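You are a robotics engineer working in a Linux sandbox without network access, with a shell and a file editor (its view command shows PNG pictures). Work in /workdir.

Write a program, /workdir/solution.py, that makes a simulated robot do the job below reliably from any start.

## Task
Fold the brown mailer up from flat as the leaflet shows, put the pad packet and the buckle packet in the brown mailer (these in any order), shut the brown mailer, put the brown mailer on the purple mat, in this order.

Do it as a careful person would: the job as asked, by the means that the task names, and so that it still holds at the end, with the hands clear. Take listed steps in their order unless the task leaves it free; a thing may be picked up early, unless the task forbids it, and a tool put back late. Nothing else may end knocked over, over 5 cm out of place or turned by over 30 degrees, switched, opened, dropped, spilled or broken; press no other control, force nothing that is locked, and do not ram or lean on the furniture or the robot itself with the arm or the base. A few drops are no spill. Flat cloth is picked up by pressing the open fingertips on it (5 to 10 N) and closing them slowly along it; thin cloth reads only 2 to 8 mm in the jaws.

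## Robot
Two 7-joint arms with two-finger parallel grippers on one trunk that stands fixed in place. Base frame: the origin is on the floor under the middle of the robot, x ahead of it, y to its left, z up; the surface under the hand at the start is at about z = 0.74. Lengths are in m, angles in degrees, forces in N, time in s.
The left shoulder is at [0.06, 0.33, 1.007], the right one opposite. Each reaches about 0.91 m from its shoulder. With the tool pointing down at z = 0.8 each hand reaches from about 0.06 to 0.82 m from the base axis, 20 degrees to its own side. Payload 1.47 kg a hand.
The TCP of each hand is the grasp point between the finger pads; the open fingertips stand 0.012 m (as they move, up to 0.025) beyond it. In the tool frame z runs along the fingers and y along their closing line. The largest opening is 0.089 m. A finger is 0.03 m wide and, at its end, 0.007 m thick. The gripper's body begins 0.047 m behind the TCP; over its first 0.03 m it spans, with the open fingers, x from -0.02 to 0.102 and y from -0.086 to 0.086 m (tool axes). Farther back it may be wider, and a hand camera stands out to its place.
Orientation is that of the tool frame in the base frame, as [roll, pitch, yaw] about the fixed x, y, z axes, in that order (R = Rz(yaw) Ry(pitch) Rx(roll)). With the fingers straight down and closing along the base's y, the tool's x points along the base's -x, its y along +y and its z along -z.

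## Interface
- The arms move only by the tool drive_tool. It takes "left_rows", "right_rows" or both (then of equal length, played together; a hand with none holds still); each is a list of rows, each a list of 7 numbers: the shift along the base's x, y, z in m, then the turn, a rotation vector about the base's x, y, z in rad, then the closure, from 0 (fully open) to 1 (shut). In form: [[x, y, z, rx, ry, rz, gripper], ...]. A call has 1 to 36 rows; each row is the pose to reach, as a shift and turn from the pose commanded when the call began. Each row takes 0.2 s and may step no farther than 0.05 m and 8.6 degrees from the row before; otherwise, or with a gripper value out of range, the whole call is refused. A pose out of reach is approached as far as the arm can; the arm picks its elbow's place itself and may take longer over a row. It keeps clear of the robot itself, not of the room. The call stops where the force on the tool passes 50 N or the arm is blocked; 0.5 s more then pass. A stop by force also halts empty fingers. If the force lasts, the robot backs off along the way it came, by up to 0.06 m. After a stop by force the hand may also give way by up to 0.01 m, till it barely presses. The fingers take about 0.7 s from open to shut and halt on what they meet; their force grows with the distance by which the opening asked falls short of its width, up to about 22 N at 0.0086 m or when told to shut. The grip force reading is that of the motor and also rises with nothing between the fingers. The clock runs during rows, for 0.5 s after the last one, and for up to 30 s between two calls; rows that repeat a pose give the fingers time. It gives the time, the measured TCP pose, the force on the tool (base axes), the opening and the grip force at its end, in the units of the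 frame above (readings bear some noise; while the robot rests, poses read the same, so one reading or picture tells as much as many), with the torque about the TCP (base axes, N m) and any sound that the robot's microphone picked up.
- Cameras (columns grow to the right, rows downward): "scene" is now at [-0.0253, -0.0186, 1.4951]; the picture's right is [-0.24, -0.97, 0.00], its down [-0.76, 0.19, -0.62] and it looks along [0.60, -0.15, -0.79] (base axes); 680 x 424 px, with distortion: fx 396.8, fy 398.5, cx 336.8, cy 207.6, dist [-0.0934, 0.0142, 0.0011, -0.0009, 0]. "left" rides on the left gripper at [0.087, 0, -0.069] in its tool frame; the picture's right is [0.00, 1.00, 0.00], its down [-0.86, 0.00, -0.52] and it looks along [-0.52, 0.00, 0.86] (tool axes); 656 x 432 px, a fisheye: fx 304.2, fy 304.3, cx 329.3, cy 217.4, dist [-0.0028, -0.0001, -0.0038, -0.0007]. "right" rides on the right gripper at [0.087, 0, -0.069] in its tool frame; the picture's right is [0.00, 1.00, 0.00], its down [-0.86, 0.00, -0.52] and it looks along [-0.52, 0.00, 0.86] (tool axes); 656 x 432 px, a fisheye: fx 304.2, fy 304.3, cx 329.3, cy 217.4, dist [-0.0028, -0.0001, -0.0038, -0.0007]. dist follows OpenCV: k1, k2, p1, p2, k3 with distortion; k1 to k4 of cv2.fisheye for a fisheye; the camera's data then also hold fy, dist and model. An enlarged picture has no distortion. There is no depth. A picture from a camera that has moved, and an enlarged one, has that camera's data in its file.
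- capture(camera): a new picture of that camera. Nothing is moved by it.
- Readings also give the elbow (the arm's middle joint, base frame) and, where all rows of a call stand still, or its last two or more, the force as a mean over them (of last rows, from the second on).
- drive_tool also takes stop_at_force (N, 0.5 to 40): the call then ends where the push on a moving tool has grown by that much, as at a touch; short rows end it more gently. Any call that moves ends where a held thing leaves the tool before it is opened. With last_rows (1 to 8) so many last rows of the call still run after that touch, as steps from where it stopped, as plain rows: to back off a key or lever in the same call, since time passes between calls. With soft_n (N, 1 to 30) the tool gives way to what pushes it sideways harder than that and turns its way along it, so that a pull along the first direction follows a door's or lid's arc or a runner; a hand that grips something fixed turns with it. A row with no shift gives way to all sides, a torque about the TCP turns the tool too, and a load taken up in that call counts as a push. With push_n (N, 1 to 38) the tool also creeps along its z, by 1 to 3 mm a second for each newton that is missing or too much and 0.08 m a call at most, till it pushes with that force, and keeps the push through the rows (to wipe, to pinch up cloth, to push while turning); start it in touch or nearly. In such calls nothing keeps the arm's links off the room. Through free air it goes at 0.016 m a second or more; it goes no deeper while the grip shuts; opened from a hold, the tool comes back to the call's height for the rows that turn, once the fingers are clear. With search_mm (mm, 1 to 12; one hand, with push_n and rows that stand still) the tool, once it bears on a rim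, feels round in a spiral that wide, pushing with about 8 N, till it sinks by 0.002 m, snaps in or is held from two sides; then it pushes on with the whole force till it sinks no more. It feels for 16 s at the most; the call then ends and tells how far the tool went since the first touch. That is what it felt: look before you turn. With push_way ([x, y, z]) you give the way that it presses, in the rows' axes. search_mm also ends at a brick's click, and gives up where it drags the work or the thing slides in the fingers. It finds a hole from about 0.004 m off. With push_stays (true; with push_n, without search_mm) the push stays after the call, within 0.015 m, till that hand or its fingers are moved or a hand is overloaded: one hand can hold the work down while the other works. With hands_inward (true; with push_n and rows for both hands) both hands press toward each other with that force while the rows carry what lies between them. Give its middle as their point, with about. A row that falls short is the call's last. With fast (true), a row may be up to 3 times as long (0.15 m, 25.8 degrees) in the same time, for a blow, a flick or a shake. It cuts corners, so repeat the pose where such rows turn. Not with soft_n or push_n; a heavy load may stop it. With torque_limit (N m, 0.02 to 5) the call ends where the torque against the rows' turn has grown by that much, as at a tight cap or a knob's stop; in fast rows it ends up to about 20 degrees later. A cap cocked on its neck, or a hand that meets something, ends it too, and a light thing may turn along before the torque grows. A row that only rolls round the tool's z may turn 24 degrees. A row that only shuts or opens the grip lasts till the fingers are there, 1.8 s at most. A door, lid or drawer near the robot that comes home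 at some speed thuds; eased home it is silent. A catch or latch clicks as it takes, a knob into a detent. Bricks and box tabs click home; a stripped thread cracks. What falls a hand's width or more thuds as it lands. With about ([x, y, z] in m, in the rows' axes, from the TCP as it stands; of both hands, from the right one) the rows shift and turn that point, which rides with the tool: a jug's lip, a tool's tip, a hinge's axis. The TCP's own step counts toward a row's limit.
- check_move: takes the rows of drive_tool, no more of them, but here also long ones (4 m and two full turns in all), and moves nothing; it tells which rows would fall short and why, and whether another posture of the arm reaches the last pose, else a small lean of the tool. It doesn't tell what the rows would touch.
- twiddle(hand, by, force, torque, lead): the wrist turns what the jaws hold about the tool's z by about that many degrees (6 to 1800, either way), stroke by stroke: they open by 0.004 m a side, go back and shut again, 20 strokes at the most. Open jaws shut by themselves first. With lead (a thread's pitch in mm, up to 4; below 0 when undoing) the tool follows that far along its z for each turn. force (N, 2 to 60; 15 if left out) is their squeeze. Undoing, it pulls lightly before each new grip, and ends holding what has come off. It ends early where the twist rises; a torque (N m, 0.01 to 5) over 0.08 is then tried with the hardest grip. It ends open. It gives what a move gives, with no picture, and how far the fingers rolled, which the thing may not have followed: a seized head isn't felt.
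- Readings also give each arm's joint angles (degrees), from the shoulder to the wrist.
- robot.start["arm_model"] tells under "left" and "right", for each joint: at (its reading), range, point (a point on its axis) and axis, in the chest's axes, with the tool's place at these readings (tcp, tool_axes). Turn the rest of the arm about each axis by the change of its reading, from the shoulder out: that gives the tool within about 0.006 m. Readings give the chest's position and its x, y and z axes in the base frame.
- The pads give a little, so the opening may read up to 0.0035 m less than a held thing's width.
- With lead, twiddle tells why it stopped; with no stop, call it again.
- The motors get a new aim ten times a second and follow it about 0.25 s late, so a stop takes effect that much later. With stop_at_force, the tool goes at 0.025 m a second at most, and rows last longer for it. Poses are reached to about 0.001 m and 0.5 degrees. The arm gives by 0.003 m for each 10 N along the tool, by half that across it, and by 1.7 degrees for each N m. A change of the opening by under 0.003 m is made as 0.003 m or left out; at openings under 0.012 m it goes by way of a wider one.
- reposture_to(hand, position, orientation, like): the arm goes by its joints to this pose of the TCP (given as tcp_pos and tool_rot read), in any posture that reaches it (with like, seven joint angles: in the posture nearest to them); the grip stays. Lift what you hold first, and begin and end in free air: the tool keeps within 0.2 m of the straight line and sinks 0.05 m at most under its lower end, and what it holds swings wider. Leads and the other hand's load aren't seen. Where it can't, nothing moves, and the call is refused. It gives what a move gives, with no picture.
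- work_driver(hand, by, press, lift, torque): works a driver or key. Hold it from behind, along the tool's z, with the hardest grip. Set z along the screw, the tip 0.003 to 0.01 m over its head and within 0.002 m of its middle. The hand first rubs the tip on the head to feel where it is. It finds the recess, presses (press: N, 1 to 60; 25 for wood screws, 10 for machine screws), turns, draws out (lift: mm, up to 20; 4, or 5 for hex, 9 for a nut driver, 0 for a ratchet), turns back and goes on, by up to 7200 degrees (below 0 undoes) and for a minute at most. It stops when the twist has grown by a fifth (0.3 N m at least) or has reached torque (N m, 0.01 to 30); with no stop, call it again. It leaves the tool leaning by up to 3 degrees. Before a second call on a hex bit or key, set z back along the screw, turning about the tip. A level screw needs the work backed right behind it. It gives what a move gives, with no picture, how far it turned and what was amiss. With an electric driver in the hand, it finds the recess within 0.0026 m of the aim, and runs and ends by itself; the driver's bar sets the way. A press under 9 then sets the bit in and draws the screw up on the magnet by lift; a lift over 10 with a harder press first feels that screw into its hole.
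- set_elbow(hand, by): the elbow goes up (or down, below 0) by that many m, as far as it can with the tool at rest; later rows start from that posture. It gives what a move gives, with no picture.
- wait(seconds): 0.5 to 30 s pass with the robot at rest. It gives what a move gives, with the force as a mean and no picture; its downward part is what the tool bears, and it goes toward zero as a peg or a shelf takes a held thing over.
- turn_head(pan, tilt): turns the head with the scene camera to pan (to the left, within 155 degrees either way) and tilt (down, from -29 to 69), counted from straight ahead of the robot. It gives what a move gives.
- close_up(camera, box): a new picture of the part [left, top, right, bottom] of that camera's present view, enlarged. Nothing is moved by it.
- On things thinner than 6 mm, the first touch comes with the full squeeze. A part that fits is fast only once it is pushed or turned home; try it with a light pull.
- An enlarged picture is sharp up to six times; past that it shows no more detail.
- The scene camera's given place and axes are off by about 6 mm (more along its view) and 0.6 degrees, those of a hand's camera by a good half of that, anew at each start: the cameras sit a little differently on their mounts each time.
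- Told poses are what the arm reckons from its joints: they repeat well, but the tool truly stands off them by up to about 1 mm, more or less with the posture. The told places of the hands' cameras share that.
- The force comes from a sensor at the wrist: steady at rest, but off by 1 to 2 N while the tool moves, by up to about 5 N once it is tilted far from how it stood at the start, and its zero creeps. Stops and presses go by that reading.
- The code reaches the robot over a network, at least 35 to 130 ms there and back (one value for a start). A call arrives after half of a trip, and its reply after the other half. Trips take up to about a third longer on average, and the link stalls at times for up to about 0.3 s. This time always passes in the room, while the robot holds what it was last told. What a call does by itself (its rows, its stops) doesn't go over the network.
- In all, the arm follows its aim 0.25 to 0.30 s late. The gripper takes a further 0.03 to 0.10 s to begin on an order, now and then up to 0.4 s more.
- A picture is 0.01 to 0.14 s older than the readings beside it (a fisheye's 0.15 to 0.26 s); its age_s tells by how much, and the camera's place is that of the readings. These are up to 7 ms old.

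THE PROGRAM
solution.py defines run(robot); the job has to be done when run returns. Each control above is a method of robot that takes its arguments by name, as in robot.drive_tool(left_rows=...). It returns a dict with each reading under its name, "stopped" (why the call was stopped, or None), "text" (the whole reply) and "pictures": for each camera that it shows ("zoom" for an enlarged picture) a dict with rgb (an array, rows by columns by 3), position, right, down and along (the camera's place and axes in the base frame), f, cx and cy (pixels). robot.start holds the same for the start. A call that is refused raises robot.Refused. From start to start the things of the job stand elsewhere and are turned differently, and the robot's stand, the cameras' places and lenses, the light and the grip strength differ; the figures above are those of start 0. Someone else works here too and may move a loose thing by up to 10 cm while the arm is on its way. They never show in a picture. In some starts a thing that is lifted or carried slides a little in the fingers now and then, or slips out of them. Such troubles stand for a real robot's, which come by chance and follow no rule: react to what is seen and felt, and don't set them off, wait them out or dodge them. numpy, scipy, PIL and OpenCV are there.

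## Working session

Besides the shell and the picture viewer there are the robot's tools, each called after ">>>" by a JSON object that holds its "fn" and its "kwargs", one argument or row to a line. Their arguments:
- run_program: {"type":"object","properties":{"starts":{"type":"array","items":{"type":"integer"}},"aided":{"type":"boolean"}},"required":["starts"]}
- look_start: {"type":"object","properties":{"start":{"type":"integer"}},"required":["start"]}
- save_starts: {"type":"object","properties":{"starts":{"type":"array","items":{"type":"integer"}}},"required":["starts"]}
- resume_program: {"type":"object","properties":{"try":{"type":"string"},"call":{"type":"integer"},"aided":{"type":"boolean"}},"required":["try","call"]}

Start 0 reads:
time: 0.0
left_tcp_pos: [0.4472, 0.1176, 1.0314]
left_tool_rot: [-180.0, -0.1, 180.0]
left_ft_force: [0.0, 0.0, 0.0]
left_torque: [0.0, 0.0, 0.0]
left_finger_gap: 0.0889
left_grip_force: 0.2
left_joint angles: [41.1, -7.2, -11.6, 114.1, -1.5, 73.1, -150.0]
left_elbow: [0.0779, 0.3291, 1.3041]
right_tcp_pos: [0.4383, -0.2342, 1.0704]
right_tool_rot: [-180.0, 0.0, 179.9]
right_ft_force: [0.0, 0.0, 0.0]
right_torque: [0.0, 0.0, 0.0]
right_finger_gap: 0.0889
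right_grip_force: 0.1
right_joint angles: [93.7, -41.8, -55.8, 115.2, -33.4, 91.3, -134.7]
right_elbow: [0.1142, -0.5001, 1.2451]
chest position: [0.0002, -0.0, 1.007]
chest axes: [[1.0, -0.0002, 0.0], [0.0002, 1.0, 0.0], [0.0, 0.0, 1.0]]
head pan, tilt: [-13.7, 51.8]
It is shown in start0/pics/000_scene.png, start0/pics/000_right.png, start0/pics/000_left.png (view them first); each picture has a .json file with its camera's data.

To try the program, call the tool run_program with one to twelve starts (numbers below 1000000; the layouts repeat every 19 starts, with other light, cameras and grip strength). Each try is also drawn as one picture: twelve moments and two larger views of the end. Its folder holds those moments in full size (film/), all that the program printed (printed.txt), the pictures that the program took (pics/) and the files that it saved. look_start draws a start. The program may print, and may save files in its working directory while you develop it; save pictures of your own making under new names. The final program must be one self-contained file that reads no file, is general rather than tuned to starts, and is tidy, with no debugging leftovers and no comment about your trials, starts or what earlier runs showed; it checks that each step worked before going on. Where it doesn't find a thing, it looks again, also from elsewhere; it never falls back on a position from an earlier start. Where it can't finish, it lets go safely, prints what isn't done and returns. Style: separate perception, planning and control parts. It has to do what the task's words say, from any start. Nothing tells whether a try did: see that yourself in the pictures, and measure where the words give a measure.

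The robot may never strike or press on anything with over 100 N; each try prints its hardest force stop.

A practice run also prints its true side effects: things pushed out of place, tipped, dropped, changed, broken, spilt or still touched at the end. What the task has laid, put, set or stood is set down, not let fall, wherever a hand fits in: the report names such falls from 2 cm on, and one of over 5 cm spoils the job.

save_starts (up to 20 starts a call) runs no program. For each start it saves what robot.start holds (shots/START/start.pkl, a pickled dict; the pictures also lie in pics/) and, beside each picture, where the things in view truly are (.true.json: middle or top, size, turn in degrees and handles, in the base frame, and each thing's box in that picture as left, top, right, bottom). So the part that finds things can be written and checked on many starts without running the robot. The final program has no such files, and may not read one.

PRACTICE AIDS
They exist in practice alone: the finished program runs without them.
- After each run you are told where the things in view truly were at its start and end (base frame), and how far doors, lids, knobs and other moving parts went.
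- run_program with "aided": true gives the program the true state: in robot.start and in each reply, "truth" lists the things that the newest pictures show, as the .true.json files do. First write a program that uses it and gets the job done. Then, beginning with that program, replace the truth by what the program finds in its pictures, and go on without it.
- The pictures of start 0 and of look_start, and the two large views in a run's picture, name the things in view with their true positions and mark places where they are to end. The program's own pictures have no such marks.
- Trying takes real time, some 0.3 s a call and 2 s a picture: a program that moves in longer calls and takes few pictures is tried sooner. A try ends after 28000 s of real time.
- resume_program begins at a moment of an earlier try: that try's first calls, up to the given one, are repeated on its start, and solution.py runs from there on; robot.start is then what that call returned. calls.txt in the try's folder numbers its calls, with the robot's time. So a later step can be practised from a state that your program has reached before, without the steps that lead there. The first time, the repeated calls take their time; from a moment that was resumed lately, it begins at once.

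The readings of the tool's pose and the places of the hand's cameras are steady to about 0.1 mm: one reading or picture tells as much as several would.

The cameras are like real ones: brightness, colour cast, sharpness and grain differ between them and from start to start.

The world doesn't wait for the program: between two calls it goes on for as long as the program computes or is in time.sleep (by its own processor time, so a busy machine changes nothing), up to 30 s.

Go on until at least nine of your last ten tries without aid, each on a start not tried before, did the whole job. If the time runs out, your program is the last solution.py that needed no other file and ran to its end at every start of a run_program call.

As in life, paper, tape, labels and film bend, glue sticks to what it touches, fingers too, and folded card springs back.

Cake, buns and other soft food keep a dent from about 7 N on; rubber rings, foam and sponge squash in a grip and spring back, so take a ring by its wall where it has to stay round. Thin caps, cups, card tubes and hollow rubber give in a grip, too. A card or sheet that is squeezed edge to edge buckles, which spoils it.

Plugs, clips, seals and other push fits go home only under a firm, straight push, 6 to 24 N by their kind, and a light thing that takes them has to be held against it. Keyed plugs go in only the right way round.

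```bash
cd /workdir; ls -laR . | head -50; cat start0/pics/*.json; nproc; free -g; python3 -V
```

```text
.:
total 16
drwxr-xr-x  4 agent agent 4096 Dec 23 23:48 .
drwxr-xr-x 22 root  root  4096 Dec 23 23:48 ..
drwxr-xr-x  2 agent agent 4096 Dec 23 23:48 pics
drwxr-xr-x  3 agent agent 4096 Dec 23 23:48 start0

./pics:
total 8
drwxr-xr-x 2 agent agent 4096 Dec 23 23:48 .
drwxr-xr-x 4 agent agent 4096 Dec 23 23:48 ..

./start0:
total 12
drwxr-xr-x 3 agent agent 4096 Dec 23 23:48 .
drwxr-xr-x 4 agent agent 4096 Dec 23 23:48 ..
drwxr-xr-x 2 agent agent 4096 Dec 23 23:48 pics

./start0/pics:
total 1372
drwxr-xr-x 2 agent agent   4096 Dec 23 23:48 .
drwxr-xr-x 3 agent agent   4096 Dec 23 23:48 ..
-rw-r--r-- 1 agent agent    270 Jan  1  1970 000_left.json
-rw-r--r-- 1 agent agent 457619 Jan  1  1970 000_left.png
-rw-r--r-- 1 agent agent    276 Jan  1  1970 000_right.json
-rw-r--r-- 1 agent agent 455477 Jan  1  1970 000_right.png
-rw-r--r-- 1 agent agent    279 Jan  1  1970 000_scene.json
-rw-r--r-- 1 agent agent 463526 Jan  1  1970 000_scene.png
{"position": [0.3607, 0.1177, 1.101], "right": [-0.0005, 1.0, 0.0007], "down": [0.8565, 0.0, 0.5162], "along": [0.5162, 0.0009, -0.8565], "f": 304.2, "cx": 329.3, "cy": 217.4, "fy": 304.3, "dist": [-0.0028, -0.0001, -0.0038, -0.0007], "model": "fisheye", "age_s": 0.197}{"position": [0.3522, -0.2348, 1.1392], "right": [0.0001, 1.0, -0.0003], "down": [0.8561, 0.0001, 0.5167], "along": [0.5167, -0.0004, -0.8561], "f": 304.2, "cx": 329.3, "cy": 217.4, "fy": 304.3, "dist": [-0.0028, -0.0001, -0.0038, -0.0007], "model": "fisheye", "age_s": 0.233}{"position": [-0.0253, -0.0186, 1.4951], "right": [-0.2363, -0.9717, 0.0], "down": [-0.7638, 0.1857, -0.6182], "along": [0.6007, -0.1461, -0.786], "f": 396.8, "cx": 336.8, "cy": 207.6, "fy": 398.5, "dist":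 [-0.0934, 0.0142, 0.0011, -0.0009, 0], "model": "radial", "age_s": 0.126}2
               total        used        free      shared  buff/cache   available
Mem:               3           0           3           0           0           3
Swap:              0           0           0
Python 3.13.15
```

View /workdir/start0/pics/000_scene.png

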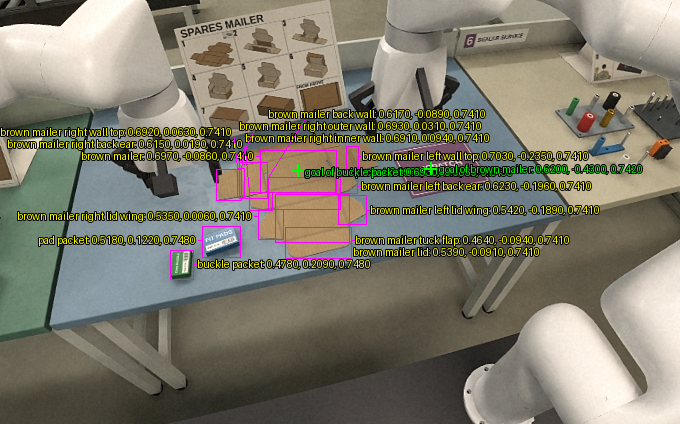

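View /workdir/start0/pics/000_right.png

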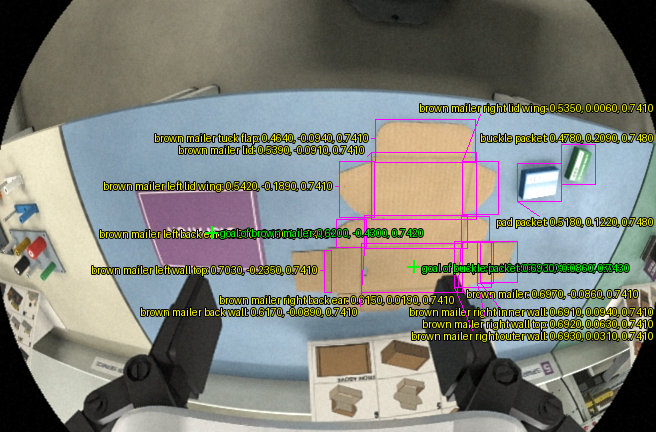

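View /workdir/start0/pics/000_left.png

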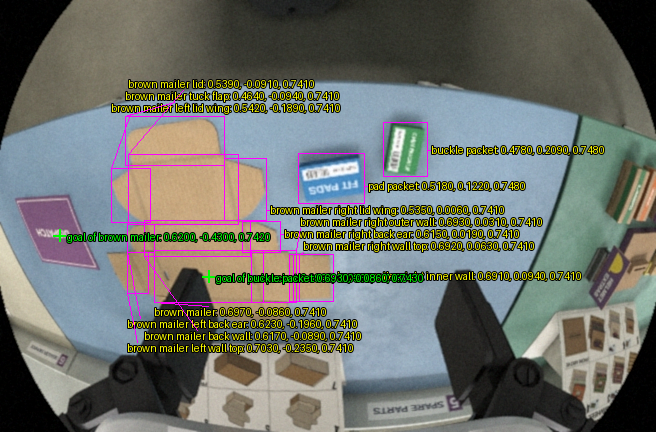

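>>> {"fn": "save_starts", "kwargs": {
  "starts": [0,1,2,3,4,5,6,7,8,9,10,11,12,13,14,15,16,17,18]
}}

```text
shots/0: start.pkl, pics/000_scene.true.json, pics/000_right.true.json, pics/000_left.true.json
shots/1: start.pkl, pics/000_scene.true.json, pics/000_right.true.json, pics/000_left.true.json
shots/2: start.pkl, pics/000_scene.true.json, pics/000_right.true.json, pics/000_left.true.json
shots/3: start.pkl, pics/000_scene.true.json, pics/000_right.true.json, pics/000_left.true.json
shots/4: start.pkl, pics/000_scene.true.json, pics/000_right.true.json, pics/000_left.true.json
shots/5: start.pkl, pics/000_scene.true.json, pics/000_right.true.json, pics/000_left.true.json
shots/6: start.pkl, pics/000_scene.true.json, pics/000_right.true.json, pics/000_left.true.json
shots/7: start.pkl, pics/000_scene.true.json, pics/000_right.true.json, pics/000_left.true.json
shots/8: start.pkl, pics/000_scene.true.json, pics/000_right.true.json, pics/000_left.true.json
shots/9: start.pkl, pics/000_scene.true.json, pics/000_right.true.json, pics/000_left.true.json
shots/10: start.pkl, pics/000_scene.true.json, pics/000_right.true.json, pics/000_left.true.json
shots/11: start.pkl, pics/000_scene.true.json, pics/000_right.true.json, pics/000_left.true.json
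shots/12: start.pkl, pics/000_scene.true.json, pics/000_right.true.json, pics/000_left.true.json
shots/13: start.pkl, pics/000_scene.true.json, pics/000_right.true.json, pics/000_left.true.json
shots/14: start.pkl, pics/000_scene.true.json, pics/000_right.true.json, pics/000_left.true.json
shots/15: start.pkl, pics/000_scene.true.json, pics/000_right.true.json, pics/000_left.true.json
shots/16: start.pkl, pics/000_scene.true.json, pics/000_right.true.json, pics/000_left.true.json
shots/17: start.pkl, pics/000_scene.true.json, pics/000_right.true.json, pics/000_left.true.json
shots/18: start.pkl, pics/000_scene.true.json, pics/000_right.true.json, pics/000_left.true.json
```

```bash
cd /workdir; ls shots/0/pics; cat shots/0/pics/000_scene.true.json; echo; python3 -c "
import pickle
d=pickle.load(open('shots/0/start.pkl','rb'))
for k,v in d.items():
    if k=='pictures':
        for c,p in v.items(): print(c,{a:(b if a!='rgb' else b.shape) for a,b in p.items()})
    else: print(k,':',v)
"
```

```text
000_left.json
000_left.png
000_left.true.json
000_right.json
000_right.png
000_right.true.json
000_scene.json
000_scene.png
000_scene.true.json
{"time_s": 0.0, "things": [{"name": "brown mailer", "centre": [0.697, -0.086, 0.741], "size": [0.176, 0.103, 0.003], "yaw": 92.0, "tilt": 0, "foot_top_z": [0.74, 0.743], "box": [260, 150, 336, 192]}, {"name": "pad packet", "centre": [0.518, 0.122, 0.748], "size": [0.075, 0.048, 0.017], "yaw": -80.0, "tilt": 0, "foot_top_z": [0.74, 0.757], "box": [202, 226, 240, 257]}, {"name": "brown mailer inside", "top": [0.693, -0.086, 0.743], "size": [0.132, 0.076], "yaw": 92.0}, {"name": "buckle packet", "centre": [0.478, 0.209, 0.748], "size": [0.06, 0.04, 0.016], "yaw": -5.0, "tilt": 0, "foot_top_z": [0.74, 0.756], "box": [170, 250, 193, 279]},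 {"name": "purple mat", "top": [0.62, -0.45, 0.742], "size": [0.22, 0.17], "yaw": -90.0}, {"name": "brown mailer right lid wing", "centre": [0.535, 0.006, 0.741], "handles": [[0.524, 0.025, 0.741]], "moves": "turns", "axis": [1.0, 0.04, 0.0], "pivot": [0.538, -0.014, 0.741], "now": 0.0, "shut_open": [90.0, 0.0], "box": [258, 209, 283, 239]}, {"name": "brown mailer left lid wing", "centre": [0.542, -0.189, 0.741], "handles": [[0.532, -0.209, 0.741]], "moves": "turns", "axis": [-1.0, -0.04, 0.0], "pivot": [0.543, -0.168, 0.741], "now": 0.0, "shut_open": [90.0, 0.0], "box": [338, 195, 366, 224]}, {"name": "brown mailer right back ear", "centre": [0.615, 0.019, 0.741], "handles": [[0.618, 0.036, 0.741]], "moves": "turns", "axis": [1.0, 0.04, 0.0], "pivot": [0.614, -0.004, 0.741], "now": 0.0, "shut_open": [90.0, 0.0], "box": [249, 192, 272, 210]}, {"name": "brown mailer tuck flap", "centre": [0.464, -0.094, 0.741], "handles": [[0.447, -0.095, 0.741]], "moves": "turns", "axis": [-0.04, 1.0, 0.0], "pivot": [0.489, -0.093, 0.741], "now": -0.0, "shut_open": [90.0, 0.0], "box": [285, 227, 351, 258]}, {"name": "brown mailer lid", "centre": [0.539, -0.091, 0.741], "moves": "turns", "axis": [-0.04, 1.0, 0.0], "pivot": [0.589, -0.09, 0.741], "now": -0.0, "shut_open": [90.0, 0.0], "box": [275, 194, 349, 242]}, {"name": "brown mailer left back ear", "centre": [0.623, -0.196, 0.741], "handles": [[0.627, -0.213, 0.741]], "moves": "turns", "axis": [-1.0, -0.04, 0.0], "pivot": [0.62, -0.174, 0.741], "now": 0.0, "shut_open": [90.0, 0.0], "box": [335, 174, 357, 193]}, {"name": "brown mailer right inner wall", "centre": [0.691, 0.094, 0.741], "handles": [[0.69, 0.114, 0.741]], "moves": "turns", "axis": [1.0, 0.04, 0.0], "pivot": [0.692, 0.066, 0.741], "now": -0.0, "shut_open": [90.0, 0.0], "box":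 [216, 169, 241, 200]}, {"name": "brown mailer right wall top", "centre": [0.692, 0.063, 0.741], "moves": "turns", "axis": [1.0, 0.04, 0.0], "pivot": [0.692, 0.059, 0.741], "now": -0.0, "shut_open": [90.0, 0.0], "box": [237, 168, 244, 197]}, {"name": "brown mailer right outer wall", "centre": [0.693, 0.031, 0.741], "moves": "turns", "axis": [1.0, 0.04, 0.0], "pivot": [0.694, 0.002, 0.741], "now": -0.0, "shut_open": [90.0, 0.0], "box": [239, 162, 267, 198]}, {"name": "brown mailer back wall", "centre": [0.617, -0.089, 0.741], "moves": "turns", "axis": [-0.04, 1.0, 0.0], "pivot": [0.646, -0.088, 0.741], "now": -0.0, "shut_open": [90.0, 0.0], "box": [268, 177, 340, 209]}, {"name": "brown mailer left wall top", "centre": [0.703, -0.235, 0.741], "moves": "turns", "axis": [-1.0, -0.04, 0.0], "pivot": [0.702, -0.231, 0.741], "now": -0.0, "shut_open": [90.0, 0.0], "box": [346, 146, 358, 171]}]}
stopped : None
text : time: 0.0
left_tcp_pos: [0.4472, 0.1176, 1.0314]
left_tool_rot: [-180.0, -0.1, 180.0]
left_ft_force: [0.0, 0.0, 0.0]
left_torque: [0.0, 0.0, 0.0]
left_finger_gap: 0.0889
left_grip_force: 0.2
left_joint angles: [41.1, -7.2, -11.6, 114.1, -1.5, 73.1, -150.0]
left_elbow: [0.0779, 0.3291, 1.3041]
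right_tcp_pos: [0.4383, -0.2342, 1.0704]
right_tool_rot: [-180.0, 0.0, 179.9]
right_ft_force: [0.0, 0.0, 0.0]
right_torque: [0.0, 0.0, 0.0]
right_finger_gap: 0.0889
right_grip_force: 0.1
right_joint angles: [93.7, -41.8, -55.8, 115.2, -33.4, 91.3, -134.7]
right_elbow: [0.1142, -0.5001, 1.2451]
chest position: [0.0002, -0.0, 1.007]
chest axes: [[1.0, -0.0002, 0.0], [0.0002, 1.0, 0.0], [0.0, 0.0, 1.0]]
head pan, tilt: [-13.7, 51.8]
time : 0.0
left_tcp_pos : [0.4472, 0.1176, 1.0314]
left_tool_rot : [-180.0, -0.1, 180.0]
left_ft_force : [0.0, 0.0, 0.0]
left_torque : [0.0, 0.0, 0.0]
left_finger_gap : 0.0889
left_grip_force : 0.2
left_joint angles : [41.1, -7.2, -11.6, 114.1, -1.5, 73.1, -150.0]
left_elbow : [0.0779, 0.3291, 1.3041]
right_tcp_pos : [0.4383, -0.2342, 1.0704]
right_tool_rot : [-180.0, 0.0, 179.9]
right_ft_force : [0.0, 0.0, 0.0]
right_torque : [0.0, 0.0, 0.0]
right_finger_gap : 0.0889
right_grip_force : 0.1
right_joint angles : [93.7, -41.8, -55.8, 115.2, -33.4, 91.3, -134.7]
right_elbow : [0.1142, -0.5001, 1.2451]
chest position : [0.0002, -0.0, 1.007]
chest axes : [[1.0, -0.0002, 0.0], [0.0002, 1.0, 0.0], [0.0, 0.0, 1.0]]
head pan, tilt : [-13.7, 51.8]
scene {'position': array([-0.0253, -0.0186,  1.4951]), 'right': array([-0.2363, -0.9717,  0.    ]), 'down': array([-0.7638,  0.1857, -0.6182]), 'along': array([ 0.6007, -0.1461, -0.786 ]), 'f': 396.8, 'cx': 336.8, 'cy': 207.6, 'fy': 398.5, 'dist': array([-0.0934,  0.0142,  0.0011, -0.0009,  0.    ]), 'model': 'radial', 'age_s': 0.126, 'rgb': (424, 680, 3)}
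right {'position': array([ 0.3522, -0.2348,  1.1392]), 'right': array([ 1.e-04,  1.e+00, -3.e-04]), 'down': array([8.561e-01, 1.000e-04, 5.167e-01]), 'along': array([ 5.167e-01, -4.000e-04, -8.561e-01]), 'f': 304.2, 'cx': 329.3, 'cy': 217.4, 'fy': 304.3, 'dist': array([-0.0028, -0.0001, -0.0038, -0.0007]), 'model': 'fisheye', 'age_s': 0.233, 'rgb': (432, 656, 3)}
left {'position': array([0.3607, 0.1177, 1.101 ]), 'right': array([-5.e-04,  1.e+00,  7.e-04]), 'down': array([0.8565, 0.    , 0.5162]), 'along': array([ 0.5162,  0.0009, -0.8565]), 'f': 304.2, 'cx': 329.3, 'cy': 217.4, 'fy': 304.3, 'dist': array([-0.0028, -0.0001, -0.0038, -0.0007]), 'model': 'fisheye', 'age_s': 0.197, 'rgb': (432, 656, 3)}
arm_model : {'left': {'at': [41.12, -7.23, -11.64, 114.06, -1.51, 73.12, -149.99], 'range': [[-175.0, 175.0], [-116.0, 118.0], [-175.0, 175.0], [-3.0, 181.0], [-175.0, 175.0], [-95.0, 178.0], [-175.0, 175.0]], 'point': [[0.06, 0.33, 0.0], [0.06, 0.33, 0.0], [0.0322, 0.3543, 0.2907], [0.0776, 0.3287, 0.2971], [0.3819, 0.1553, 0.2713], [0.3819, 0.1553, 0.2713], [0.4475, 0.1174, 0.1741]], 'axis': [[0.0, 0.0, -1.0], [0.6576, 0.7534, 0.0], [0.0948, -0.0828, -0.992], [0.4933, 0.8695, -0.0254], [-0.8282, 0.4784, 0.2919], [0.5001, 0.866, -0.0001], [0.0015, -0.0007, 1.0]], 'slides': [False, False, False, False, False, False, False], 'tcp': [0.4473, 0.1175, 0.0243], 'tool_axes': [[-1.0, -0.0001, 0.0015], [-0.0001, 1.0, 0.0007], [-0.0015, 0.0007, -1.0]]}, 'right': {'at': [93.71, -41.79, -55.79, 115.19, -33.44, 91.27, -134.7], 'range': [[-175.0, 175.0], [-116.0, 118.0], [-175.0, 175.0], [-3.0, 181.0], [-175.0, 175.0], [-95.0, 178.0], [-175.0, 175.0]], 'point': [[0.06, -0.33, 0.0], [0.06, -0.33, 0.0], [0.0726, -0.5249, 0.2184], [0.1145, -0.5001, 0.2381], [0.385, -0.288, 0.3102], [0.385,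 -0.288, 0.3102], [0.4384, -0.234, 0.2132]], 'axis': [[0.0, 0.0, 1.0], [-0.9979, -0.0647, 0.0], [0.0431, -0.6651, 0.7456], [-0.601, 0.5789, 0.5511], [0.7039, 0.71, 0.0217], [-0.7102, 0.704, 0.0002], [-0.0004, -0.0001, -1.0]], 'slides': [False, False, False, False, False, False, False], 'tcp': [0.4384, -0.234, 0.0634], 'tool_axes': [[-1.0, 0.0008, 0.0004], [0.0008, 1.0, -0.0001], [-0.0004, -0.0001, -1.0]]}}
```

```bash
cd /workdir; python3 -c "
from PIL import Image
ims=[Image.open(f'shots/{i}/pics/000_scene.png') for i in range(19)]
for k in range(0,19,6):
    W=Image.new('RGB',(680*2,424*3))
    for j,im in enumerate(ims[k:k+6]): W.paste(im,((j%2)*680,(j//2)*424))
    W.save(f'pics/scenes_{k}.png')
"; pip list 2>/dev/null
```

```text
(no output)
```

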